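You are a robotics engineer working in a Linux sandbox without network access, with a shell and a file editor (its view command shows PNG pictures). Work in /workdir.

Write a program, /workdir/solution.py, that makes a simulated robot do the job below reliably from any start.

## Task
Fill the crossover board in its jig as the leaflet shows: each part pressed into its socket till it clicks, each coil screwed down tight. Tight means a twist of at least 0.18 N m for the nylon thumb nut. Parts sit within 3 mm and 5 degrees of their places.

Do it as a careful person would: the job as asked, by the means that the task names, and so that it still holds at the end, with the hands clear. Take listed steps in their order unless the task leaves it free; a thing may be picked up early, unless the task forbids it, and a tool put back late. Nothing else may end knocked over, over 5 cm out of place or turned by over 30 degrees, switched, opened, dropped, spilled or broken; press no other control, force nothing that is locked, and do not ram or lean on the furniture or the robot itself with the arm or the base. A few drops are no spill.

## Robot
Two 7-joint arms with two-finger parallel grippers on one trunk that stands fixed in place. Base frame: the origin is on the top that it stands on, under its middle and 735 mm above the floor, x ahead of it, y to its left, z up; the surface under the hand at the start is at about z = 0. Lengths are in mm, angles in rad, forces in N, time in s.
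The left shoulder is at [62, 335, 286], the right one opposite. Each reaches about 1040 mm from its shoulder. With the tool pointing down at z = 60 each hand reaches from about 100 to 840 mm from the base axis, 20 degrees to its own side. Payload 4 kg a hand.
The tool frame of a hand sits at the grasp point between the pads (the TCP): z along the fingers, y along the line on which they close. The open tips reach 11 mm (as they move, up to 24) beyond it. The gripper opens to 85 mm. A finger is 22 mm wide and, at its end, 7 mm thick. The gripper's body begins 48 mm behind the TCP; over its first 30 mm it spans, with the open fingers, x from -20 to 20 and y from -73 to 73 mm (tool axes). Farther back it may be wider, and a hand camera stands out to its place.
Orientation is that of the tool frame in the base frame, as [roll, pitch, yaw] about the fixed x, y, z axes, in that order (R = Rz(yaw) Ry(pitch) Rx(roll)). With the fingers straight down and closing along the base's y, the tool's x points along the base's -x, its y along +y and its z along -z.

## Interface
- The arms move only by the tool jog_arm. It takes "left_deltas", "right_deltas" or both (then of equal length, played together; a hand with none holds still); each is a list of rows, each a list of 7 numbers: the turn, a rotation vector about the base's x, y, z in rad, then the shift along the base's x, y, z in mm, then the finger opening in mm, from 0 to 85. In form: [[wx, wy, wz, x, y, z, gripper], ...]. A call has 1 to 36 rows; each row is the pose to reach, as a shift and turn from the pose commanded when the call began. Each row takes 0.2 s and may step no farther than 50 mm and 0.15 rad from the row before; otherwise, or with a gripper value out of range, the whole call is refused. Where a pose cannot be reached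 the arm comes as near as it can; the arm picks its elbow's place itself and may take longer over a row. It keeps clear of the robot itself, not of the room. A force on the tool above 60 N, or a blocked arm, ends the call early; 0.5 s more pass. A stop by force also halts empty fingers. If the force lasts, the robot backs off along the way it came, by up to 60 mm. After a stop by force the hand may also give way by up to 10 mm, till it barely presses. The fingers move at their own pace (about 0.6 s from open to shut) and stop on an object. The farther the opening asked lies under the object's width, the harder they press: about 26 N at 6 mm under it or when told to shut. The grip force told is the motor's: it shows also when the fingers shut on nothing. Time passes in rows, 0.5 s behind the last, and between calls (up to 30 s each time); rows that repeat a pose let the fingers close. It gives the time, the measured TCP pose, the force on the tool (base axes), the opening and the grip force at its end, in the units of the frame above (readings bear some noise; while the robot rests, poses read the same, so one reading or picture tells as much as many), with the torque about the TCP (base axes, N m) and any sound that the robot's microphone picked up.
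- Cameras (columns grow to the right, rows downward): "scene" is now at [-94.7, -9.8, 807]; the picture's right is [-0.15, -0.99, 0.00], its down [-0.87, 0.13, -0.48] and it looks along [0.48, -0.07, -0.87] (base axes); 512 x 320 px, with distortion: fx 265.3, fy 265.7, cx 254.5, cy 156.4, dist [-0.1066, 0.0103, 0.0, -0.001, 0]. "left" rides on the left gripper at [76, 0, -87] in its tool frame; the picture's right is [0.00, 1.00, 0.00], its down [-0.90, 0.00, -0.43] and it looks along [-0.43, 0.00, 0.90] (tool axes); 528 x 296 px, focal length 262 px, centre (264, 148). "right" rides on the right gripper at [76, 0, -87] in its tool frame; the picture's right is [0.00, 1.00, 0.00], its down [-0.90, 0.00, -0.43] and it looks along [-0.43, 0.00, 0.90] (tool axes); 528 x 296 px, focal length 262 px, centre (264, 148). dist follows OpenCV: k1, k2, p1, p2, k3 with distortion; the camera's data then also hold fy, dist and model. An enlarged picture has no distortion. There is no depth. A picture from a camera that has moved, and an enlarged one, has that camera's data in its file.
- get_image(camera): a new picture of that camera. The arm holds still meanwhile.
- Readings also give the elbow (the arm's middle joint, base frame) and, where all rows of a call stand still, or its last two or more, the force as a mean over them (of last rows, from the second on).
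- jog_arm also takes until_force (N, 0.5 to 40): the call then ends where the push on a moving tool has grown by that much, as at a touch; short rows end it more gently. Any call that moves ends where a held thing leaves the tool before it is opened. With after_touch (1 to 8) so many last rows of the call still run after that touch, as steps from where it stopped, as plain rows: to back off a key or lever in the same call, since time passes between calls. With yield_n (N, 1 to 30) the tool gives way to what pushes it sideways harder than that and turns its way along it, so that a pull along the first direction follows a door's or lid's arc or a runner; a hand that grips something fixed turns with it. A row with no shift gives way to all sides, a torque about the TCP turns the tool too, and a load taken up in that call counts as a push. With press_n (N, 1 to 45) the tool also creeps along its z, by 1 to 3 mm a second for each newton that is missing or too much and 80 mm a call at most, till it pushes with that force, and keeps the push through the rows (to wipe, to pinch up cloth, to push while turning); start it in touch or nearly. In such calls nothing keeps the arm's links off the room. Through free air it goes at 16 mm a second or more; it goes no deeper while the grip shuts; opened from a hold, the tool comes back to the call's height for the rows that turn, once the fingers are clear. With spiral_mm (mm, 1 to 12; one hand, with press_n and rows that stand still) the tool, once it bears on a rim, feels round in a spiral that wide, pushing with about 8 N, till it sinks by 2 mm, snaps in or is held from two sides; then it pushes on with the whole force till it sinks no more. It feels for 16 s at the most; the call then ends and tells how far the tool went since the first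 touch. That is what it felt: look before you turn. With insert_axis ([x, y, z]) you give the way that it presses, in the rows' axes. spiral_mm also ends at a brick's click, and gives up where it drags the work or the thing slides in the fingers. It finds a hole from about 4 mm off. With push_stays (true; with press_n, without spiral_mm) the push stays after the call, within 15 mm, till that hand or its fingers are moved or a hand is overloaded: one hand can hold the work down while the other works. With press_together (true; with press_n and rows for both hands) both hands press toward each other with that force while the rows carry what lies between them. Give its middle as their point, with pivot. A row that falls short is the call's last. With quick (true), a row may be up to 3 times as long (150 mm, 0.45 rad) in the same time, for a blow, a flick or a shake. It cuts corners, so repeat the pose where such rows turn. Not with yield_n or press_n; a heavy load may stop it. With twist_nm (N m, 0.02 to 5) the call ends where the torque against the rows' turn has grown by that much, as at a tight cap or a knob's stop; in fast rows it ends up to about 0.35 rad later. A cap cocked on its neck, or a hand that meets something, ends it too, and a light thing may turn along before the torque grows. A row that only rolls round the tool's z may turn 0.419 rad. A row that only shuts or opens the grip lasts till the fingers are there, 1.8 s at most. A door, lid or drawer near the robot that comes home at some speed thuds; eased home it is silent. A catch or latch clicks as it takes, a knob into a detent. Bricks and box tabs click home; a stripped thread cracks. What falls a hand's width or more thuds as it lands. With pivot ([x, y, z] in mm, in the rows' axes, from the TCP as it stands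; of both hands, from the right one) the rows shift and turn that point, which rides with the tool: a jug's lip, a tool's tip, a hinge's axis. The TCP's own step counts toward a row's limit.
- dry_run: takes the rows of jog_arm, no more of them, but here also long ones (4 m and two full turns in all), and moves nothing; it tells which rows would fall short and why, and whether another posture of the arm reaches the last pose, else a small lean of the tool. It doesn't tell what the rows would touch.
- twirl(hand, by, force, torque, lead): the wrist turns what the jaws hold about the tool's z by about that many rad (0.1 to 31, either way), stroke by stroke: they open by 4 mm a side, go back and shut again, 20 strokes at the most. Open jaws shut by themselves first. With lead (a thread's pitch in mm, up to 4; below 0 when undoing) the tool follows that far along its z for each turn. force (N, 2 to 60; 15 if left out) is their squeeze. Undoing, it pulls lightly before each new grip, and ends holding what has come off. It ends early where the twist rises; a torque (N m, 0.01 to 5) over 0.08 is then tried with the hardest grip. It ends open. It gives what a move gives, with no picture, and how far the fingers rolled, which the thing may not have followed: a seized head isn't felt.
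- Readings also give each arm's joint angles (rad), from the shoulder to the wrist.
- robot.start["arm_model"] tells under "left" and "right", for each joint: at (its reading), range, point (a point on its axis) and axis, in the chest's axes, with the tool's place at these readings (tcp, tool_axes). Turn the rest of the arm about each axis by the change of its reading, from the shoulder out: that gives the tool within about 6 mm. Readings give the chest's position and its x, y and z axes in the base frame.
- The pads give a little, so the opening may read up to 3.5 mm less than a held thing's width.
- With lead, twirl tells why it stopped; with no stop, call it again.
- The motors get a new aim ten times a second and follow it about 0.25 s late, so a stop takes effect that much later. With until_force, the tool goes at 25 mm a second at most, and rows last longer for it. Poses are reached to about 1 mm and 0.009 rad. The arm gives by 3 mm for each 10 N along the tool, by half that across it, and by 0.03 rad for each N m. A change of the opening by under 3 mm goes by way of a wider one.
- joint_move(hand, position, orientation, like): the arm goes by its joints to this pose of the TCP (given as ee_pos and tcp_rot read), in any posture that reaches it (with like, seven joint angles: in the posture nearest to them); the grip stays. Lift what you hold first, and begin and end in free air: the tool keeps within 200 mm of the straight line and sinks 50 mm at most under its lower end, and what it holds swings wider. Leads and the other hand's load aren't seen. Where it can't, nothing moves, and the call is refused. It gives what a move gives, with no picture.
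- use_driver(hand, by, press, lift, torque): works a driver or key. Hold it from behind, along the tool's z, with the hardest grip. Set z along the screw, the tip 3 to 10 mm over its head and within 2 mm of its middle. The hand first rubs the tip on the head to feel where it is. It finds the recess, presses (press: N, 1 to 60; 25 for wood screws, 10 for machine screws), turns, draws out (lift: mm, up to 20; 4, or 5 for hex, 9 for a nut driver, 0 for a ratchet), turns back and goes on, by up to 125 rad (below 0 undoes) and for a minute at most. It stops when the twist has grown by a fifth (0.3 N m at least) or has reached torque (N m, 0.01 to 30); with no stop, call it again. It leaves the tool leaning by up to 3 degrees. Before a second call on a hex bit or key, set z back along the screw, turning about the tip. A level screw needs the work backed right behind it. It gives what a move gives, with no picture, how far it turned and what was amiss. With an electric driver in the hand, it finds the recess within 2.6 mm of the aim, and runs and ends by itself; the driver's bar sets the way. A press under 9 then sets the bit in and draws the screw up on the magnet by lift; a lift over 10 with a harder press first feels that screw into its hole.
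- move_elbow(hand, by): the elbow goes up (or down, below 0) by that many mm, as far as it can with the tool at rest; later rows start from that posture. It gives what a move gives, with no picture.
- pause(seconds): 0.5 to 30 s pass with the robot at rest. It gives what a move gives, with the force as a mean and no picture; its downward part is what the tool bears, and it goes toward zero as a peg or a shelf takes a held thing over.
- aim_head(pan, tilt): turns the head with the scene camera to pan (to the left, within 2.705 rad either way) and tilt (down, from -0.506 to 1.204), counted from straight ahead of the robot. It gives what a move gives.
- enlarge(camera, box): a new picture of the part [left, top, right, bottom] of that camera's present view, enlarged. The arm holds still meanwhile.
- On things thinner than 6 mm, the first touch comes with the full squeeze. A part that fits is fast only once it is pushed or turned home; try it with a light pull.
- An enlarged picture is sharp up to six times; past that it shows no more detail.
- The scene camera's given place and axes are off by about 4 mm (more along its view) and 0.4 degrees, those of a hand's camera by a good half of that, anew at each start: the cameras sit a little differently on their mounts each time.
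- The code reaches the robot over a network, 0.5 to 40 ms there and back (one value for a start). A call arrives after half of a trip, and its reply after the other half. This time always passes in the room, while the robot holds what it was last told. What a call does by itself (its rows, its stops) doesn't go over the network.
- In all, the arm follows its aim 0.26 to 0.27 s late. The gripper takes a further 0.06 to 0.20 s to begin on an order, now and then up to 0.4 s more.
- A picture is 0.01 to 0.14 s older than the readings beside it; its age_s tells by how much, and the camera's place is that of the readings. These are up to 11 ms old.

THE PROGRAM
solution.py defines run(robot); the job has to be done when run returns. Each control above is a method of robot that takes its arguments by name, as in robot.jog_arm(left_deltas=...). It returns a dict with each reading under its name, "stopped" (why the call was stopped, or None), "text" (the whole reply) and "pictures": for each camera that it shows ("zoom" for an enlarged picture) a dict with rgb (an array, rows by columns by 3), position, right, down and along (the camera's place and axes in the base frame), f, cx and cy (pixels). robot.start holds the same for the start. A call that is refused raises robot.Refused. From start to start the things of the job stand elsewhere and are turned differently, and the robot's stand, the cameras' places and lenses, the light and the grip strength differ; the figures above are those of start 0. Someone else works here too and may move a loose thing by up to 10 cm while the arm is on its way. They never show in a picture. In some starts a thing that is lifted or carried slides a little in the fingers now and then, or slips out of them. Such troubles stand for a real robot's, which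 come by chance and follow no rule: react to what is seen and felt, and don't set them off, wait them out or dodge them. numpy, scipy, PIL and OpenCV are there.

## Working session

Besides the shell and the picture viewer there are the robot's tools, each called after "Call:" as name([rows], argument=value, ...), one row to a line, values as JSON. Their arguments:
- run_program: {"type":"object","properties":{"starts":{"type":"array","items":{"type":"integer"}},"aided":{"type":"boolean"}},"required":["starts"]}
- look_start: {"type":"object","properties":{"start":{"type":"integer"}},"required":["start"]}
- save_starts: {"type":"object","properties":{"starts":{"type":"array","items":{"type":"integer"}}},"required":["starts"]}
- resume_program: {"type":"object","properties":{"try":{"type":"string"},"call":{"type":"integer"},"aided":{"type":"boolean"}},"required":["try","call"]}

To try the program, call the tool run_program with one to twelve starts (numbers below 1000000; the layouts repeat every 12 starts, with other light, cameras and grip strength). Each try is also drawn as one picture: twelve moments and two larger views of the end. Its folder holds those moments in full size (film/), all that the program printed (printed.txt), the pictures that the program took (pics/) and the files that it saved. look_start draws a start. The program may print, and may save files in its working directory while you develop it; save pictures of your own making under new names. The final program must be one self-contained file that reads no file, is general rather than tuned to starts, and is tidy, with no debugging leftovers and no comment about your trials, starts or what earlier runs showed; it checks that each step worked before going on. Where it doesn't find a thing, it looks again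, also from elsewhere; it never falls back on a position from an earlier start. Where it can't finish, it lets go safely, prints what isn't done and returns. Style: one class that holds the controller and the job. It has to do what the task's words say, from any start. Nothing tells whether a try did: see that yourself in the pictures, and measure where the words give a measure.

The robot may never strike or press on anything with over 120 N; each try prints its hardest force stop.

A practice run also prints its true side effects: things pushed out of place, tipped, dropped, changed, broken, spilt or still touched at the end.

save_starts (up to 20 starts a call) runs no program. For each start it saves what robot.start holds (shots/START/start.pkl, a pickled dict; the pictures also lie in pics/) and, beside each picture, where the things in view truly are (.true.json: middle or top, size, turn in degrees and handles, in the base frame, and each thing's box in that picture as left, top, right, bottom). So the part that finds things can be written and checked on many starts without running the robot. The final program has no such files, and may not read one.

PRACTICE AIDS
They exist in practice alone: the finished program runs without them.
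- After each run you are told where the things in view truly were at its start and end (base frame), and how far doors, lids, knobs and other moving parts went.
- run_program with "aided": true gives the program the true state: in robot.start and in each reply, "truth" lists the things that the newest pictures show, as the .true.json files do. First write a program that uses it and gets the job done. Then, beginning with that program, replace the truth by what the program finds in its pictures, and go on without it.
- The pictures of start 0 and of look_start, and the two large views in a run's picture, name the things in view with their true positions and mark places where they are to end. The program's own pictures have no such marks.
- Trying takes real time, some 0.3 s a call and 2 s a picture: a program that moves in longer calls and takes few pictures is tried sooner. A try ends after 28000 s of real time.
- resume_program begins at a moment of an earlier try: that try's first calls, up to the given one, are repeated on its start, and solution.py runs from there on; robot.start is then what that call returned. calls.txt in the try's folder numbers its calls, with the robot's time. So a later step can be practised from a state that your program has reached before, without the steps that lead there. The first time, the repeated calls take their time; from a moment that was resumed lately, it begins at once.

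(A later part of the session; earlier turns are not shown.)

```bash
cd /workdir; cat src/00_head.py src/10_geometry.py src/15_arm.py
```

```text
"""Fill the crossover board: coils onto their studs, thumb nuts tight, then the plug-in parts.

The plug-in parts lie on their sides. One hand picks a part up, the other takes it over by its top
end, and presses it into its socket. Things are measured by fitting their edges in enlarged pictures
of the hand cameras, which are first calibrated on the rings of the sockets.

Lengths are in mm and poses are 4 x 4 matrices. A part's frame sits in the middle of its body, with
x along its row of pins and z from the pins to its top. The board's frame sits on top of its middle
socket, with x toward the studs.
"""
from bisect import bisect_left
from functools import lru_cache
from itertools import islice, product
from types import SimpleNamespace as Record

import cv2
import numpy as np
from scipy.optimize import least_squares, minimize
from scipy.spatial.transform import Rotation

HANDS = ("left", "right")
DEG = np.pi / 180
X, Y, Z = np.eye(3)


def kind_of_part(colour, size, pitch=0.0, bore=0.0, is_round=False, keyed=False):
    return Record(colour=colour, half=np.array(size) / 2, pitch=pitch, bore=bore, is_round=is_round, keyed=keyed)


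KINDS = {
    "large coil": kind_of_part("coil", (55.8, 55.8, 24), bore=7.4, is_round=True),
    "medium coil": kind_of_part("coil", (45.8, 45.8, 20), bore=7.4, is_round=True),
    "small coil": kind_of_part("coil", (35.8, 35.8, 17), bore=7.4, is_round=True),
    "thumb nut": kind_of_part("white", (23.6, 23.6, 14), bore=6.6, is_round=True),
    "resistor": kind_of_part("white", (30, 11, 16), pitch=21),
    "red capacitor": kind_of_part("red", (26, 11, 20), pitch=18),
    "yellow capacitor": kind_of_part("yellow", (32, 18, 28), pitch=24),
    "blue capacitor": kind_of_part("blue", (20, 20, 34), pitch=8, is_round=True),
    "fuse": kind_of_part("orange", (20, 9, 16), pitch=13),
    "grey terminal block": kind_of_part("grey", (21, 14, 17), pitch=10.5, keyed=True),
    "green terminal block": kind_of_part("green", (21, 14, 17), pitch=10.5, keyed=True),
    "rack": kind_of_part("wood", (110, 210, 12)),
    "carton": kind_of_part("wood", (158, 239, 80)),
}
# A nut is a dished wheel on a narrower boss: radius and height of the wheel's two rims, and the depth of the dish.
NUT_RIMS, NUT_DISH = ((11.45, 7.0), (11.7, -3.5)), 1.2
PIN_LENGTH = 6.0
LIMB_RADIUS = 54.0
# Turned farther inward than this, an arm would reach round the pole that carries the head.
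POLE_BEARING = 1.9
HAND_CAMERA = np.array([[0, -0.9018, -0.4321, 76], [1, 0, 0, 0], [0, -0.4321, 0.9018, -87], [0, 0, 0, 1]])

# How far a hand comes in along its fingers, and the wrist's stroke on a nut (rad).
APPROACH = 55.0
STROKE = 4.4
# The fingers are told to close this far under a part's width. A nut gets this twist (N m).
SQUEEZE = 9.0
NUT_TORQUE = 0.3
# The play of each open finger beside a part, the room then wanted round the hand, and what that choice costs.
GRIP_PLAYS = ((5, 3, 0), (3, 2, 0.8), (2, 1, 2))

# The leaflet: each stud's coil and place, and in their order the parts with their sockets (x, y, turn).
# A terminal block has its wire holes on its +y face, which the turn brings to the board's front.
STUDS = (("large coil", 57, 88), ("medium coil", 57, 0), ("small coil", 57, -85))
SOCKETS = (
    ("resistor", 0, 76, 0), ("resistor", 0, 0, 0), ("resistor", 0, -38, 0),
    ("red capacitor", -48, 66, 90), ("red capacitor", -48, -66, 90),
    ("yellow capacitor", 0, 38, 0), ("yellow capacitor", 0, -76, 0),
    ("blue capacitor", 0, 114, 0), ("blue capacitor", 0, -114, 0),
    ("fuse", -48, 22, 90),
    ("green terminal block", -48, 110, 90), ("grey terminal block", -48, -22, 90), ("grey terminal block", -48, -110, 90),
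)
SOCKET_HEIGHT = 7.0
SOCKET_LEVEL = 20.8
STUD_EXCESS = 10.0
THREAD_LENGTH = 6.7
BENCH_HALF_WIDTH = 590.0

# The corners of the tent that the leaflet forms, over the middle of its footprint.
LEAFLET = np.array([(x, y, z) for x, z in ((-96, 0), (96, 0), (61, 257)) for y in (-211, 211)], float)

# Ranges of hue and saturation, once the table has its usual tint.
TABLE_TINT = np.float32([0.95, 1.0, 1.05])
HUES = {"red": (340, 8, 0.5, 1), "orange": (8, 33, 0.62, 1), "yellow": (40, 68, 0.62, 1), "green": (95, 158, 0.35, 1),
        "teal": (162, 200, 0.4, 1), "blue": (202, 250, 0.55, 1), "wood": (12, 48, 0.2, 0.95)}


# ---------------------------------------------------------------- poses and solids

def unit(v):
    v = np.asarray(v, float)
    return v / np.maximum(np.linalg.norm(v, axis=-1, keepdims=True), 1e-9)


def turn(axis, angle):
    """Rotation matrices about the coordinate axis 0, 1 or 2, for an angle or an array of angles."""
    c, s = np.cos(angle), np.sin(angle)
    i, j = (axis + 1) % 3, (axis + 2) % 3
    R = np.zeros(np.shape(angle) + (3, 3))
    R[..., axis, axis] = 1
    R[..., i, i], R[..., j, j], R[..., j, i], R[..., i, j] = c, c, s, -s
    return R


def spin(vector):
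    return Rotation.from_rotvec(vector).as_matrix()


def spin_of(R):
    return Rotation.from_matrix(R).as_rotvec()


def axes(z, x):
    """The rotation with this z axis whose x axis is nearest to the given one."""
    z = unit(z)
    y = unit(np.cross(z, x))
    return np.stack([np.cross(y, z), y, z + 0 * y], -1)


def pose(p=(0, 0, 0), R=np.eye(3)):
    p, R = np.asarray(p, float), np.asarray(R, float)
    T = np.zeros(np.broadcast_shapes(p.shape[:-1], R.shape[:-2]) + (4, 4))
    T[..., :3, :3], T[..., :3, 3], T[..., 3, 3] = R, p, 1
    return T


def inverse(T):
    return np.linalg.inv(T)


def placed(T, points):
    """Points (n, 3) given in the frame or frames T, in the outer frame."""
    return np.asarray(points, float) @ np.swapaxes(T[..., :3, :3], -1, -2) + T[..., None, :3, 3]


def shifted(T, by):
    return pose(T[..., :3, 3] + by, T[..., :3, :3])


def gap(A, B):
    """Distance and angle between two poses."""
    return np.linalg.norm(A[:3, 3] - B[:3, 3]), np.linalg.norm(spin_of(A[:3, :3] @ B[:3, :3].T))


def straight(A, B, step=40.0):
    """Poses along the straight way from one pose to another."""
    distance, angle = gap(A, B)
    shares = np.linspace(0, 1, int(max(distance / step, angle / 0.13)) + 2)[1:, None]
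    return pose(A[:3, 3] + shares * (B - A)[:3, 3], spin(shares * spin_of(B[:3, :3] @ A[:3, :3].T)) @ A[:3, :3])


def solid(T, half, is_round=False):
    """A box, or a cylinder about its z axis."""
    return Record(T=T, half=np.asarray(half, float), is_round=is_round)


def block(x, y, z, T=np.eye(4), is_round=False):
    """The solid between these limits in the frame T."""
    limits = np.sort([x, y, z], axis=1)
    return solid(T @ pose(limits.mean(1)), (limits[:, 1] - limits[:, 0]) / 2, is_round)


def moved(T, solids):
    return [solid(T @ s.T, s.half, s.is_round) for s in solids]


def distance_to(solids, points):
    """Signed distance from points (.., 3) to the nearest of the solids."""
    nearest = np.full(points.shape[:-1], np.inf)
    for s in solids:
        local = np.abs((points - s.T[:3, 3]) @ s.T[:3, :3])
        out = local - s.half
        if s.is_round:
            out[..., 0], out[..., 1] = np.hypot(local[..., 0], local[..., 1]) - s.half[0], -s.half[0]
        inside = np.minimum(np.maximum(np.maximum(out[..., 0], out[..., 1]), out[..., 2]), 0)
        out = np.maximum(out, 0)
        nearest = np.minimum(nearest, np.sqrt(np.einsum("...i,...i", out, out)) + inside)
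    return nearest


def clearance(solids, points, enough=20.0, floor=0.0):
    """The distance from points (.., 3) to the solids and to the floor level, as far as it is less than enough."""
    result, flat = np.minimum(points[..., 2] - floor, enough), points.reshape(-1, 3)
    low, high = flat.min(0), flat.max(0)
    for s in solids:
        extent = np.abs(s.T[:3, :3]) @ s.half + enough
        if (s.T[:3, 3] - extent < high).all() and (s.T[:3, 3] + extent > low).all():
            result = np.minimum(result, distance_to([s], points))
    return result


def skin(s, spacing):
    """Points on a solid's surface."""
    ticks = [np.linspace(-h, h, int(np.ceil(2 * h / spacing)) + 1) for h in s.half]
    grid = np.stack(np.meshgrid(*ticks), -1).reshape(-1, 3)
    grid = grid[np.isclose(np.abs(grid), s.half).any(1)]
    if s.is_round:
        grid[:, :2] = unit(grid[:, :2]) * np.abs(grid[:, :2]).max(1, keepdims=True)
    return placed(s.T, grid)


def hidden(solids, points, eye, swell=0.0):
    """Whether one of the solids stands between the eye and each point."""
    result = np.zeros(points.shape[:-1], bool)
    for s in solids:
        start = (points - s.T[:3, 3]) @ s.T[:3, :3]
        way = (eye - points) @ s.T[:3, :3] + 1e-9
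        ends = (-(s.half + swell) - start) / way, (s.half + swell - start) / way
        enter, leave = np.minimum(*ends), np.maximum(*ends)
        if s.is_round:
            a, b = (way[..., :2] ** 2).sum(-1), (way * start)[..., :2].sum(-1)
            root = np.sqrt(np.maximum(b * b - a * ((start[..., :2] ** 2).sum(-1) - (s.half[0] + swell) ** 2), 0))
            enter[..., 0], leave[..., 0] = (-b - root) / a, (-b + root) / a
        result |= np.maximum(enter.max(-1), 0) < np.minimum(leave.min(-1), 1)
    return result


def part_solids(name, T=np.eye(4)):
    """A part's body, and a slab round its pins."""
    kind = KINDS[name]
    solids = [solid(T, kind.half, kind.is_round)]
    if kind.pitch:
        w, foot = kind.pitch / 2 + 0.7, -kind.half[2]
        solids.append(block((-w, w), (-0.7, 0.7), (foot - PIN_LENGTH, foot), T))
    return solids


def tip_reach(opening):
    """How far the finger tips stand beyond the TCP."""
    return np.sqrt(57.5 ** 2 - (opening / 2 - 5.5) ** 2) - 33.3


def finger_solids(opening):
    tip, solids = tip_reach(opening), []
    for x, inner, outer, back, front in ((11, 0, 7, 37.5, 0), (7.5, 7, 13.2, 40, 6.5), (12, 0, 31, 57, 38)):
        solids += [block((-x, x), side * (opening / 2 + np.array([inner, outer])), (tip - back, tip - front))
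                   for side in (1, -1)]
    return solids


@lru_cache(maxsize=None)
def hand_solids(opening):
    """The gripper with its cameras and the wrist, in the tool frame."""
    span = max(66, opening / 2 + 31)
    return finger_solids(opening) + [
        block((-20, 20), (-span, span), (-100, min(-48, tip_reach(opening) - 57))),
        block((-20, 20), (opening / 2 - 6, span), (-60, tip_reach(opening) - 55)),
        block((-20, 20), (6 - opening / 2, -span), (-60, tip_reach(opening) - 55)),
        block((-38, 38), (-38, 38), (-275, -100), is_round=True),
        block((-53, -30), (-17, 17), (-123, -82)),
        block((64, 100), (-14, 14), (-117, -81)),
        block((35, 70), (-6, 6), (-127, -103)),
        block((35, 80), (-46, 46), (-170, -131)),
    ]


@lru_cache(maxsize=None)
def hand_skin(opening):
    """Points on the fingers, and points on the rest of the hand."""
    solids = hand_solids(opening)
    return (np.vstack([skin(s, 5.5) for s in solids[:2]] + [skin(s, 8) for s in solids[2:4]]),
            np.vstack([skin(s, 14) for s in solids[4:6]] + [skin(s, 24) for s in solids[6:]]))


# ---------------------------------------------------------------- the arms

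def arm_of(model, chest):
    """An arm's links and axes with all joints at zero."""
    P, A = np.vstack([model["point"], model["tcp"]]) + chest, unit(model["axis"])
    R = np.array(model["tool_axes"]).T
    for i, angle in enumerate(model["at"]):
        back = spin(-angle * A[i])
        P[i + 1:], A[i + 1:], R = (P[i + 1:] - P[i]) @ back.T + P[i], A[i + 1:] @ back.T, back @ R
    axis = np.abs(A).argmax(1)
    low, high = np.array(model["range"]).T
    upper, fore, hand = np.diff(P[[1, 3, 5, 7], 2])
    return Record(axis=axis, sign=np.sign(A[np.arange(7), axis]), base=P[0], links=np.diff(P, axis=0), tool=np.round(R),
                  low=low, high=high, shoulder=np.r_[P[0, :2], P[1, 2]], upper=upper, fore=fore, hand=hand)


def forward(arm, q):
    """The places of the joints (.., 7, 3) and the tool's pose."""
    R, places = np.eye(3), [np.broadcast_to(arm.base, q.shape[:-1] + (3,))]
    for i in range(7):
        R = R @ turn(arm.axis[i], arm.sign[i] * q[..., i])
        places.append(places[-1] + R @ arm.links[i])
    return np.stack(places[:-1], -2), pose(places[-1], R @ arm.tool)


def ball_joint(R):
    return np.stack([np.arctan2(R[..., 1, 2], R[..., 0, 2]), np.arccos(np.clip(R[..., 2, 2], -1, 1)),
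                     np.arctan2(R[..., 2, 1], -R[..., 2, 0])], -1)


def backward(arm, T, swivel):
    """Joint angles for tool poses and swivels of the elbow (broadcast), and their room to the limits."""
    wrist = T[..., :3, 3] - arm.hand * T[..., :3, 2]
    aim, a, b = wrist - arm.shoulder + np.zeros(np.shape(swivel) + (3,)), arm.upper, arm.fore
    for _ in range(3):
        way = unit(aim)
        bend = np.arccos(np.clip(((aim * aim).sum(-1) - a * a - b * b) / (2 * a * b), -1, 1))
        up = unit(Z - way * way[..., 2:])
        out = up * np.cos(swivel)[..., None] + np.cross(way, up) * np.sin(swivel)[..., None]
        lift = np.arctan2(b * np.sin(bend), a + b * np.cos(bend))[..., None]
        z, y = way * np.cos(lift) + out * np.sin(lift), np.cross(out, way)
        upper = np.stack([np.cross(y, z), y, z], -1)
        rest = np.swapaxes(upper @ turn(1, bend), -1, -2) @ T[..., :3, :3] @ arm.tool.T
        q = np.concatenate([ball_joint(upper), bend[..., None], ball_joint(rest)], -1) * arm.sign
        leans_back = np.abs(q[..., 2]) > 2
        q[leans_back, :3] = q[leans_back, :3] * [1, -1, 1] - np.pi * np.sign(q[leans_back, :3]) * [1, 0, 1]
        miss = wrist - forward(arm, q)[0][..., 5, :]
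        aim = aim + miss
    room = np.minimum(q - arm.low, arm.high - q)
    room[..., 3] = np.minimum(3 * (arm.high[3] - q[..., 3]), q[..., 3] - 0.15)
    room[..., 5] = np.minimum(room[..., 5], np.abs(q[..., 5]))
    return q, np.where(np.linalg.norm(miss, axis=-1) < 4, room.min(-1), -1.0)


def posture(arm, T):
    """Joint angles for tool poses with the elbow up, and their strain: 0 at ease, infinite out of reach."""
    q, room = backward(arm, T[..., None, :, :], np.array([0, -20, 20]) * DEG)
    strain = 6 * np.maximum(0.65 - np.maximum(room, 0), 0) ** 2 + np.maximum(np.abs(q[..., 4]) - 1.6, 0)
    return q[..., 0, :], np.where((room[..., 0] > 0.12) & (q[..., 0, 0] < POLE_BEARING), strain @ [0.5, 0.25, 0.25], np.inf)


def limb_points(places):
    """Points along the upper arm and the forearm."""
    share = np.linspace(0, 1, 7)[:, None]
    return np.concatenate([places[..., [a], :] * (1 - share) + places[..., [b], :] * share for a, b in ((1, 3), (3, 5))], -2)[..., 2:, :]


def rod(a, b, radius, excess=0.0):
    return solid(pose((a + b) / 2, axes(b - a, (0.6, 0.7, 0.4))), (radius, radius, np.linalg.norm(b - a) / 2 + excess), True)


def limb_solids(places):
    """The upper arm and the forearm."""
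    return [rod(places[1], places[3], LIMB_RADIUS + 12, 45), rod(places[3], places[5], LIMB_RADIUS, 45)]


def trunk_solids(arms):
    """What stands still of the robot: the head's pole with its foot and plate, and the arms' bases."""
    return [rod(0 * Z, 42 * Z, 51), block((-110, 66), (-27, 27), (55, 92)), rod(np.r_[-6, 0, 80], np.r_[-140, 0, 650], 22)] + [
        s for arm in arms for s in (rod(arm.base * [1, 1, 0], arm.base, 49), rod(arm.base, arm.shoulder, 57, 30))]


def other(hand):
    return HANDS[hand == "left"]


# The turns of the tool, and the lines of sight in its camera, among which a viewpoint is chosen.
LOOKING_DOWN = np.array([spin(tilt * DEG * turn(2, way * DEG) @ X) @ turn(2, yaw * DEG) @ axes(-Z, X)
                         for tilt, way in [(0, 0), *product((22, 44), range(0, 360, 45))] for yaw in range(0, 360, 30)])
SIGHT_LINES = unit(list(product((-0.38, 0, 0.38), (-0.3, -0.03), [1])))

# The ways tried between two poses: the height to rise to at both ends, and a station between (bearing, reach, height).
DETOURS = [(0, None), (90, None), (130, None), (180, None), (130, (-15, 380, 230)), (250, None), (200, (-15, 380, 230)), (330, None),
           *product((0, 140, 220), product((-20, -45, 15), (450, 320, 560), (180, 320)))]
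```

```bash
cd /workdir; cat src/56_work.py
```

```text
    # ------------------------------------------------------------ picking up and putting down

    def close_on(self, hand, width):
        """Close the fingers, and make sure that they hold something of this width."""
        self.set_grip(hand, width - SQUEEZE)
        if not -4.5 < self.now[hand + "_opening"] - width < 2.5:
            raise RuntimeError(f"the {hand} hand closed to {self.opening(hand)} mm on a width of {width:.0f} mm")

    def let_go(self, hand, play=8):
        """Open the fingers and draw them back."""
        self.load[hand] = None
        self.set_grip(hand, self.opening(hand) + play)
        self.slide(hand, backed(self.tool(hand), APPROACH), 20)

    def come_in(self, hand, goal):
        """Move the open fingers in along their own axis, and make sure that they meet nothing."""
        for by, step in ((34, 12), (16, 4), (5, 3), (0, 2), (0, 1), (0, 1), (0, 1)):
            met = self.slide(hand, backed(goal, by), step, until_force=4 if by < 30 else 8)["stopped"]
            distance = gap(self.tool(hand), goal)[0]
            if met or distance < 1.1:
                break
        if distance > (2 if met else 3):
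            raise RuntimeError(f"the {hand} hand met something {distance:.0f} mm before its grip")

    def pick_up(self, thing, grip):
        hand, name, T = grip.hand, thing.name, thing.T
        self.park(other(hand))
        self.grip[hand] = grip.opening
        self.travel(hand, backed(T @ grip.T, APPROACH))
        view = self.close_up(hand, thing.place, 4 * KINDS[name].half.max() + 50)
        view.blinds += self.obstacles(thing)
        fit, expected = (judge(name, [view], P) for P in (lying_fit(name, [view], T, (1.2, 0.9, 0.6, 0.4)), T))
        thing.name, thing.failures = None, thing.failures + 1
        self.leads.append(thing.place)
        if fit.seen > 8 and expected.quality < 0.3 and (fit.quality < 0.2 or gap(fit.T, T)[0] > 1.5):
            raise RuntimeError(f"the {name} isn't where it was")
        self.failed_grips.append(T @ grip.T)
        self.come_in(hand, T @ grip.T)
        self.close_on(hand, grip.width)
        held = inverse(grip.T)
        held[[0, 2], 3] = (inverse(self.tool(hand)) @ T)[[0, 2], 3]
        self.load[hand] = Record(name=name, T=held, width=grip.width, failures=thing.failures)
        self.forget(thing)
        self.leads.pop()
        if self.slide(hand, shifted(self.tool(hand), grip.lift), 5, until_force=12)["stopped"]:
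            raise RuntimeError(f"the {name} caught on something")
        self.failed_grips.pop()

    def set_aside(self, hand):
        """Put the load down on a free spot of the bench."""
        load, (T, part) = self.load[hand], self.parking_place(hand)
        self.park(other(hand))
        self.travel(hand, shifted(T, 40 * Z))
        self.jog(hand, shifted(T, np.outer(np.r_[36:10:-4, 10:-3:-1.5], Z)), until_force=4)
        self.things.append(Record(name=None, colour=KINDS[load.name].colour, place=part[:3, 3], strength=2, failures=load.failures))
        self.let_go(hand, 16)

    def drag(self, thing, plan):
        """Bear on a part with the shut fingers, and slide it into the open."""
        hand = plan.hand
        self.park(other(hand))
        self.grip[hand] = 0
        self.travel(hand, backed(plan.T, APPROACH))
        thing.name, thing.failures = None, thing.failures + 1
        self.leads.append(thing.place)
        self.slide(hand, backed(plan.T, 6), 5, until_force=4)
        self.slide(hand, backed(plan.T, -4), 1.5, until_force=3)
        self.jog(hand, straight(self.tool(hand), shifted(self.tool(hand), plan.by), 5), press_n=6, insert_axis=[0, 0, -1])
        self.slide(hand, backed(self.tool(hand), APPROACH), 20)
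        thing.place = thing.place + plan.by
        self.examine(thing)
        self.scan(self.leads.pop())

    # ------------------------------------------------------------ from hand to hand

    def view_of_load(self, camera, hand):
        return self.close_up(camera, self.load_pose(hand)[:3, 3], 3 * KINDS[self.load[hand].name].half.max() + 55)

    def measure_load(self, hand, views):
        """Find how the load sits in the fingers."""
        load, tool = self.load[hand], self.tool(hand)
        fit = measure_held(load.name, views, tool, tool @ load.T)
        if fit.quality < 0.2:
            raise RuntimeError(f"the {load.name} can't be made out in the {hand} hand")
        load.T = inverse(tool) @ fit.T

    def inspect_load(self, hand, stations):
        """Measure the load with the other hand's camera from these poses, and with the hand's own."""
        views = []
        for T in stations:
            self.slide(other(hand), T)
            views.append(self.view_of_load(other(hand), hand))
        views.append(self.view_of_load(hand, hand))
        self.measure_load(hand, views)
        self.load[hand].seen_at = self.load_in_own_view(hand, views[-1])

    def load_in_own_view(self, hand, view):
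        """The load's pose in the tool frame as the hand's own camera alone puts it."""
        load, tool = self.load[hand], self.tool(hand)
        T = tool @ load.T
        prior = T, stiffness_of(tool[:3, :3], (2, 0.1, 2), (0.3, 5, 0.3))
        fits = [judge(load.name, [view], fine_fit(load.name, [view], T, prior, reaches)) for reaches in ((0.6, 0.4, 0.3), (3, 2, 1.2, 0.6, 0.4, 0.3))]
        return inverse(tool) @ rather(*fits).T

    def hand_over(self, giver, target):
        """Pass the load to the other hand, which takes it by its top end. Gives the poses for inspecting it."""
        taker, load, grip = other(giver), self.load[giver], self.present_grip(giver)
        plan = self.handover_plan(giver, load.name, grip, takeovers(load.name, grip.T, grip.width, 1.0, 5.5), target)
        if not plan:
            raise RuntimeError(f"the {load.name} can't be handed over")
        self.travel(giver, plan.T @ grip.T)
        self.grip[taker] = round(plan.taker.width + 8)
        self.travel(taker, plan.T @ backed(plan.taker.T, APPROACH))
        self.measure_load(giver, [self.view_of_load(camera, giver) for camera in HANDS])
        goals = [self.load_pose(giver) @ option.T for option in takeovers(load.name, inverse(load.T), load.width, 1.2, 4.5)]
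        goals = [T for T in goals if gap(T, self.tool(taker))[1] < 0.6]
        if not goals:
            raise RuntimeError(f"the {load.name} has slid too far for a handover")
        self.slide(taker, backed(goals[0], APPROACH))
        self.come_in(taker, goals[0])
        self.close_on(taker, plan.taker.width)
        held = inverse(goals[0]) @ self.load_pose(giver)
        held[[0, 2], 3] = (inverse(self.tool(taker)) @ self.load_pose(giver))[[0, 2], 3]
        self.load[taker] = Record(name=load.name, T=held, width=plan.taker.width, failures=load.failures)
        stations = inspection_poses(self.tool(giver))
        self.let_go(giver, 9 + load.width - self.opening(giver))
        return self.tool(taker), stations

    # ------------------------------------------------------------ mounting

    def hover(self, hand, target):
        """Carry the load to above its place. Gives the pose that it is to get."""
        seat = self.seating(hand, self.load[hand].name, self.present_grip(hand), target)
        if not seat:
            raise RuntimeError(f"the {hand} hand can't bring the {self.load[hand].name} to its place")
        self.park(other(hand))
        self.travel(hand, shifted(seat.T, 45 * Z))
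        return seat.part

    def lower(self, hand, part, rim, inside):
        """Lower the load till it touches. It meets the rim at one height, and is inside below the other. Gives what was heard."""
        goal = part @ inverse(self.load[hand].T)
        self.settle(hand, shifted(goal, (rim + 4) * Z), 0.3)
        heights = np.r_[np.arange(rim + 3, rim - 7, -1), np.arange(rim - 8, -3, -2)]
        heard = self.jog(hand, shifted(goal, np.outer(heights, Z)), until_force=4)["text"]
        if self.height_over(hand, part) > inside:
            heard += self.press(hand, 10, spiral_mm=3)
        if self.height_over(hand, part) > inside:
            raise RuntimeError(f"the {self.load[hand].name} doesn't find its way in")
        return heard

    def press(self, hand, force, **options):
        return self.jog(hand, [self.tool(hand)] * 3, press_n=force, insert_axis=[0, 0, -1], **options)["text"]

    def height_over(self, hand, part):
        return self.load_pose(hand)[2, 3] - part[2, 3]

    def put_on_stud(self, hand, target, rim, inside):
        part, gripped = self.hover(hand, target), self.load[hand].T
        self.measure_load(hand, [self.view_of_load(hand, hand)])
        if gap(gripped, self.load[hand].T)[0] > 2.5:
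            raise RuntimeError(f"the {self.load[hand].name} has slid in the fingers")
        self.lower(hand, part, rim, inside)
        return part

    def mount_coil(self, hand, target):
        return self.put_on_stud(hand, target, 2 * KINDS[self.load[hand].name].half[2] + STUD_EXCESS, 2.5)

    def mount_nut(self, hand, target):
        part = self.put_on_stud(hand, target, STUD_EXCESS, (STUD_EXCESS + THREAD_LENGTH) / 2)
        self.run_nut_down(hand, target[:3, 3])
        self.load[hand] = None
        for _ in range(4):
            reply = self.call("twirl", hand=hand, by=12, lead=1.0, torque=NUT_TORQUE)
            self.grip[hand] = self.opening(hand)
            if "rose to the torque" in reply["text"]:
                return part
            if "nothing" in reply["text"]:
                break
        self.miss(target[:3, 3])
        raise RuntimeError("the thumb nut doesn't get tight")

    def run_nut_down(self, hand, seat):
        """Grip the nut anew on its axis, and turn it down in wide strokes till it is about a turn short of its seat."""
        width, height, self.load[hand] = self.load[hand].width, THREAD_LENGTH, None
        middle = pose(seat + (tip_reach(width) - 3) * Z, axes(-Z, seat - self.arms[hand].shoulder))
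        angle = spin_of(middle[:3, :3].T @ self.tool(hand)[:3, :3])[2]
        self.set_grip(hand, width + 8)
        self.settle(hand, middle @ pose(-height * Z, turn(2, angle)))
        while height > 1.9:
            back, on = np.linspace(angle, -STROKE / 2, 15)[1:], np.r_[np.linspace(-STROKE / 2, STROKE / 2, 12), STROKE / 2]
            heights = height - np.r_[0 * back, on - on[0]] / (2 * np.pi)
            openings = [self.grip[hand]] * len(back) + [round(width - SQUEEZE)] * (len(on) - 1) + [self.grip[hand]]
            if self.jog(hand, middle @ pose(np.outer(-heights, Z), turn(2, np.r_[back, on])), openings, twist_nm=0.15)["stopped"]:
                break
            angle, height = on[-1], heights[-1]

    def plug_in(self, giver, target):
        hand, name = other(giver), self.load[giver].name
        show, stations = self.hand_over(giver, target)
        for k in range(3):
            if k:
                self.travel(hand, show)
                self.travel(giver, stations[0])
            self.inspect_load(hand, stations)
            part = self.hover(hand, target)
            if not self.has_slid(hand):
                break
        heard = self.lower(hand, part, PIN_LENGTH + 1, PIN_LENGTH + 0.4)
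        for force, options in ((16, {}), (16, dict(spiral_mm=3)), (30, {})):
            heard += self.press(hand, force, **options)
            if "snap" in heard or "click" in heard:
                return part
        raise RuntimeError(f"the {name} doesn't click in")

    def has_slid(self, hand):
        """Whether the load's edges have moved in the picture of the hand's own camera since it was measured."""
        load, view = self.load[hand], self.view_of_load(hand, hand)
        before, now = (outline(load.name, self.tool(hand) @ T, view, view.blinds) for T in (load.seen_at, self.load_in_own_view(hand, view)))
        shifts = (now.pixels - before.pixels)[before.weight > 0, 1] / pixels_per_mm(view, self.load_pose(hand)[:3, 3])
        return len(shifts) > 0 and (abs(shifts.mean()) > 0.7 or np.abs(shifts).max() > 1.5)

    def stands_out(self, hand, name, part):
        """How far a mounted part stands above its place, as the hand's camera sees it; infinite if it isn't there."""
        views, prior = [self.close_up(hand, part[:3, 3], 4 * KINDS[name].half.max() + 50)], stiffness_of(np.eye(3), (0.2, 0.2, 5), (1, 1, 1))
        for last in (False, True):
            views[-1].blinds += [s for thing in self.mounted if thing.T is not part for s in part_solids(thing.name, thing.T)[:1]]
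            fits = [judge(name, views, fine_fit(name, views, T, (T, prior), (1.2, 0.9, 0.6, 0.4))) for T in shifted(part, np.outer([0, 2, 4, 6], Z))]
            fit = rather(fits[0], best_of(fits))
            height = fit.T[2, 3] - part[2, 3] if fit.quality > 0.15 else np.inf
            if height < 1.5 or last:
                return height
            views.append(self.look(hand, part[:3, 3], 200, 40, 135, views))
```

```bash
cd /workdir; cat src/58_job.py; cat x2.py
```

```text
    # ------------------------------------------------------------ the job

    def find(self, name):
        """A measured part of this name, with all that lies round it measured too."""
        for search in (self.survey, lambda: self.survey(everywhere=True), None):
            while True:
                known = [thing for thing in self.things if thing.name == name]
                thing = min(known, key=lambda thing: thing.failures, default=None)
                spots = [spot for spot in self.things if not spot.name and
                         (np.linalg.norm(spot.place - thing.place) < 65 if thing else name in names_for(spot.colour))]
                if spots:
                    self.examine(max(spots, key=lambda spot: spot.strength + (spot.colour == KINDS[name].colour)))
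                elif thing:
                    return thing
                else:
                    break
            if search:
                search()
        raise LookupError(f"no {name} is to be found")

    def fetch(self, name, target):
        """Pick up a part by a grip from which it gets to its target. Gives the hand that has it."""
        for _ in range(5):
            thing = self.find(name)
            grips = [grip for hand in HANDS if (grip := self.grip_to_finish(hand, thing, target))]
            if grips:
                grip = min(grips, key=lambda grip: grip.cost)
                self.pick_up(thing, grip)
                return grip.hand
            self.make_room(thing)
        raise RuntimeError(f"there is no grip on the {name}")

    def make_room(self, thing):
        """Move a part to a free spot, or else the nearest part that can be moved."""
        near = [part for part in self.things if part.name and np.linalg.norm(part.place - thing.place) < 65]
        near.sort(key=lambda part: np.linalg.norm(part.place - thing.place))
        for part in near:
            if grip := self.grip_to_move(part):
                self.pick_up(part, grip)
                return self.set_aside(grip.hand)
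        for part in near:
            if plan := self.drag_plan(part):
                return self.drag(part, plan)
        thing.failures += 1
        raise RuntimeError(f"there is no room to grip the {thing.name}")

    def install(self, name, target):
        if name == "thumb nut" and not any(np.linalg.norm((coil.T - target)[:2, 3]) < 5 for coil in self.mounted):
            raise LookupError("a thumb nut's coil isn't on its stud")
        hand = self.fetch(name, target)
        if KINDS[name].pitch:
            hand, part = other(hand), self.plug_in(hand, target)
        else:
            part = self.mount_nut(hand, target) if name == "thumb nut" else self.mount_coil(hand, target)
        self.let_go(hand, 2 if name == "thumb nut" else 8)
        self.mounted.append(Record(name=name, T=part))
        height = self.stands_out(hand, name, part)
        if np.isinf(height):
            self.miss(self.mounted.pop().T[:3, 3])
            raise RuntimeError(f"the {name} isn't in its place")
        if height > 2.5:
            raise LookupError(f"the {name} stands {height:.0f} mm too high")

    def recover(self):
        """Draw the hands back, put down what they hold, and look where something went missing."""
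        for hand in sorted(HANDS, key=lambda hand: bool(self.load[hand])):
            T, load = self.tool(hand), self.load[hand]
            if not load and self.now[hand + "_opening"] > self.grip[hand] + 2.5:
                self.set_grip(hand, self.opening(hand) + 8)
            if self.room(hand, T, self.obstacles() + self.arm_solids(other(hand)) + self.load_solids(other(hand)), load=load) < 12:
                self.slide(hand, shifted(T, 45 * Z) if load else backed(T, APPROACH), 5, until_force=15)
        for hand in HANDS:
            if self.load[hand]:
                self.set_aside(hand)
        while self.leads:
            self.scan(self.leads.pop())

    def attempt(self, action, *arguments, tries=6):
        """Whether an action works in one of several tries."""
        for k in range(tries):
            try:
                if k:
                    self.recover()
                action(*arguments)
                return True
            except RuntimeError as trouble:
                print(f"Trouble at {self.now['time']:.0f} s: {trouble}.")
            except LookupError as lack:
                print(f"Giving up a step: {lack}.")
                break
        return False

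    def steps(self):
        """The parts in the leaflet's order, each with its pose in the board's frame."""
        return ([(name, pose((x, y, KINDS[name].half[2] - SOCKET_HEIGHT))) for name, x, y in STUDS]
                + [("thumb nut", pose((x, y, 2 * KINDS[name].half[2]))) for name, x, y in STUDS]
                + [(name, pose((x, y, KINDS[name].half[2]), turn(2, angle * DEG))) for name, x, y, angle in SOCKETS])

    def run(self):
        undone = self.steps()
        if self.attempt(self.find_the_board, tries=3) and self.attempt(self.survey, tries=3):
            self.to_do, undone = [(name, self.board @ T) for name, T in undone], []
            for step in self.steps():
                if not self.attempt(self.install, *self.to_do[0]):
                    undone.append(step)
                self.to_do.pop(0)
        self.attempt(self.recover, tries=2)
        for hand in HANDS:
            self.attempt(self.park, hand, tries=2)
        for name, T in undone:
            print(f"Not done: the {name} at {T[:2, 3].round()} on the board.")


def run(robot):
    Job(robot).run()


import pickle, time, traceback, resource, os, builtins
np.set_printoptions(precision=2,suppress=True,linewidth=200)
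LOG=open('log.txt','w',buffering=1)
def log(*a): builtins.print(*a,file=LOG)
def print(*a): builtins.print(*a); log('>>',*a)
def pack(v): return dict(png=cv2.imencode('.png',v.rgb)[1],f=v.f,centre=v.centre,T=v.T,blinds=[(s.T,s.half,s.is_round) for s in v.blinds])
def dump(tag,views,**k): pickle.dump(dict(k,views=[pack(v) for v in views]),open(f"d{J.now['time']:06.1f}_{tag}.pkl",'wb'))
def delta(A,B): D=inverse(A)@B; return f"d{D[:3,3]} r{spin_of(D[:3,:3])/DEG}"
def fs(f): return f"{f.name} q{f.quality:.2f} s{f.score:.0f} c{f.colour:.2f} w{f.seen:.0f}"
_mh,_id,_judge=measure_held,identify,judge
def measure_held(name,views,tool,T,*a):
    f=_mh(name,views,tool,T,*a); log('    held',fs(f),len(views),'vs prior (tool)',tool[:3,:3].T@(f.T-T)[:3,3],tool[:3,:3].T@spin_of(f.T[:3,:3]@T[:3,:3].T)/DEG,J.err(f)); dump('held',views,name=name,tool=tool,prior=T,T=f.T,truth=J.truth); return f
def identify(views,spot,levels,taken):
    F=_id(views,spot,levels,taken); log(f"  {J.now['time']:.0f} examine",spot.colour,spot.place.round(),levels,[fs(f)+f' {f.T[:3,3].round(1)} up{f.T[2,:3].round(1)}' for f in F])
    if spot.failures or not F or min(f.quality for f in F)<.5: dump('exam',views,spot=vars(spot),fits=[vars(f) for f in F],levels=levels,truth=J.truth)
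    return F
class Dbg(Job):
    t0=time.time(); counts={}; truth=None; n=0; lastviews=[]
    def err(self,f):
        if not self.truth: return ''
        c=placed(f.T,[(0,0,-3 if KINDS[f.name].pitch else 0)])[0]; d=min((c-t['centre'] for t in self.truth if 'centre' in t),key=np.linalg.norm,default=np.full(3,99))
        return f'ERR{d}' if np.linalg.norm(d)<15 else ''
    def call(self,control,**a):
        t=time.time(); s0=self.now['time']; Dbg.n+=1
        try: r=super().call(control,**a)
        finally: c=self.counts.setdefault(control,[0,0,0]); c[0]+=1; c[1]+=time.time()-t; c[2]+=self.now['time']-s0
        extra=[x for x in r['text'].split('\n') if x and not x.startswith(('left','right','time','chest','head','truth','stops so far'))] if control in('jog_arm','twirl','joint_move','move_elbow') else []
        opts={k:v for k,v in a.items() if not k.endswith('deltas')}
        if extra or control in('joint_move','twirl') or 'press_n' in a:
            h=a.get('hand') or [k[:-7] for k in a if k.endswith('deltas')][0]
            log(f"    {self.now['time']:.0f} #{Dbg.n} {control} {h} {opts if control!='joint_move' else ''} F{r[h+'_contact_force']} p{r[h+'_ee_pos']} op{r[h+'_opening']}",[e[:170] for e in extra])
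        t=r.get('truth')
        if t: Dbg.truth=t['things'] if isinstance(t,dict) else t
        return r
    def travel(self,hand,goal):
        try: return super().travel(hand,goal)
        except RuntimeError as e:
            if 'free way' in str(e): pickle.dump(dict({k:v for k,v in vars(self).items() if k not in('robot','now')},now={k:v for k,v in self.now.items() if k!='pictures'},args=(hand,goal)),open(f'way{self.now["time"]:04.0f}.pkl','wb'))
            raise
    def close_up(self,*a):
        v=super().close_up(*a); Dbg.lastviews=Dbg.lastviews[-1:]+[v]; return v
    def pick_up(self,t,g):
        T=t.T; name=t.name; log(f"  {self.now['time']:.0f} #{Dbg.n} pick {name} {g.hand} {t.place.round()} c{g.cost:.1f} tilt{np.degrees(np.arccos(-(T@g.T)[2,2])):.0f} play{(g.opening-g.width)/2:.0f} {'XYZ'[np.abs(g.T[:3,1]).argmax()]} grip{g.T[:3,3]} z{g.T[:3,2]}")
        try: super().pick_up(t,g)
        except RuntimeError: dump('pick',Dbg.lastviews[-1:],name=name,T=T,truth=self.truth); raise
    def come_in(self,h,goal):
        try: super().come_in(h,goal)
        finally: log('    in',h,delta(goal,self.tool(h)))
    def close_on(self,h,w):
        try: super().close_on(h,w)
        finally: log('    closed',h,w,self.now[h+'_opening'],self.now[h+'_gripper_force'],self.now[h+'_contact_force'])
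    def height_over(self,h,part):
        z=super().height_over(h,part); log('    height',delta(part,self.load_pose(h)),self.now[h+'_contact_force']); return z
    def has_slid(self,h):
        l=self.load[h]; s=super().has_slid(h); v=Dbg.lastviews[-1]; log('    slid',s,delta(l.seen_at,self.load_in_own_view(h,v)),'own-vs-all',delta(l.T,l.seen_at)); dump('hover',[v],name=l.name,T=self.load_pose(h),tool=self.tool(h),seen_at=l.seen_at,truth=self.truth); return s
    def stands_out(self,h,name,part):
        z=super().stands_out(h,name,part); log('    stands_out',z,self.err(Record(name=name,T=part))); dump('seat',Dbg.lastviews[-1:],name=name,T=part,truth=self.truth); return z
    def set_aside(self,h):
        log(f"  {self.now['time']:.0f} set_aside",h,self.load[h].name); super().set_aside(h); log('    at',self.things[-1].place)
    def scan(self,p,*a):
        n=len(self.things); r=super().scan(p,*a); log(f"  {self.now['time']:.0f} scan",p.round(),[(t.colour,t.place[:2].round().tolist()) for t in self.things[n:]]); return r
    def note_spots(self,plan,p):
        cv2.imwrite(f'plan{self.now["time"]:04.0f}.jpg',plan.rgb[:,:,::-1]); return super().note_spots(plan,p)
    def save(self,tag): pickle.dump({k:v for k,v in vars(self).items() if k not in('robot','now')},open(tag,'wb'))
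    def install(self,name,T):
        log(f"{self.now['time']:.0f} #{Dbg.n} real{time.time()-self.t0:.0f} INSTALL {name} {T[:3,3].round()}"); self.save(f'state{Dbg.n:04d}.pkl')
        try: super().install(name,T)
        except (RuntimeError,LookupError) as e:
            log('   ',[f.name for f in traceback.extract_tb(e.__traceback__)[1:]]); raise
        except Exception as e:
            log(traceback.format_exc()); raise RuntimeError(f'BUG {e!r}')
    def attempt(self,a,*b,tries=6): return super().attempt(a,*b,tries=min(tries,TRIES))
    def photos(self):
        for name,x,y,a in SOCKETS:
            if 'terminal' in name and any(t.name==name and abs(placed(inverse(self.board),[t.T[:3,3]])[0,1]-y)<5 for t in self.mounted):
                p=placed(self.board,[(x,y,8)])[0]; h=self.looking_hand(p,200,35); self.park(other(h)); V=[]
                for sx in (-1,1): V.append(self.look(h,p,200,35,120,[Record(T=pose(p+200*unit(d))) for d in ((0,1,1.4),(0,-1,1.4),(-sx,0,1.4),(-sx,1,2),(-sx,-1,2),(0,0,1))]))
                dump('term',V,name=name,T=self.board@pose((x,y,8.5),turn(2,90*DEG)),truth=self.truth)
    def steps(self):
        S=super().steps(); return PICK(self,S)
TRIES=4
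PHOTOS=False
def PICK(j,S): return S
def run(robot):
    global J
    J=Dbg(robot)
    try:
        J.run()
        if PHOTOS: J.photos()
    except Exception: print(traceback.format_exc())
    log({k:np.round(v).astype(int).tolist() for k,v in J.counts.items()}); print('sim',J.now['time'],'real',round(time.time()-J.t0),'cpu',round(time.process_time()),'MB',resource.getrusage(0).ru_maxrss//1000)
```

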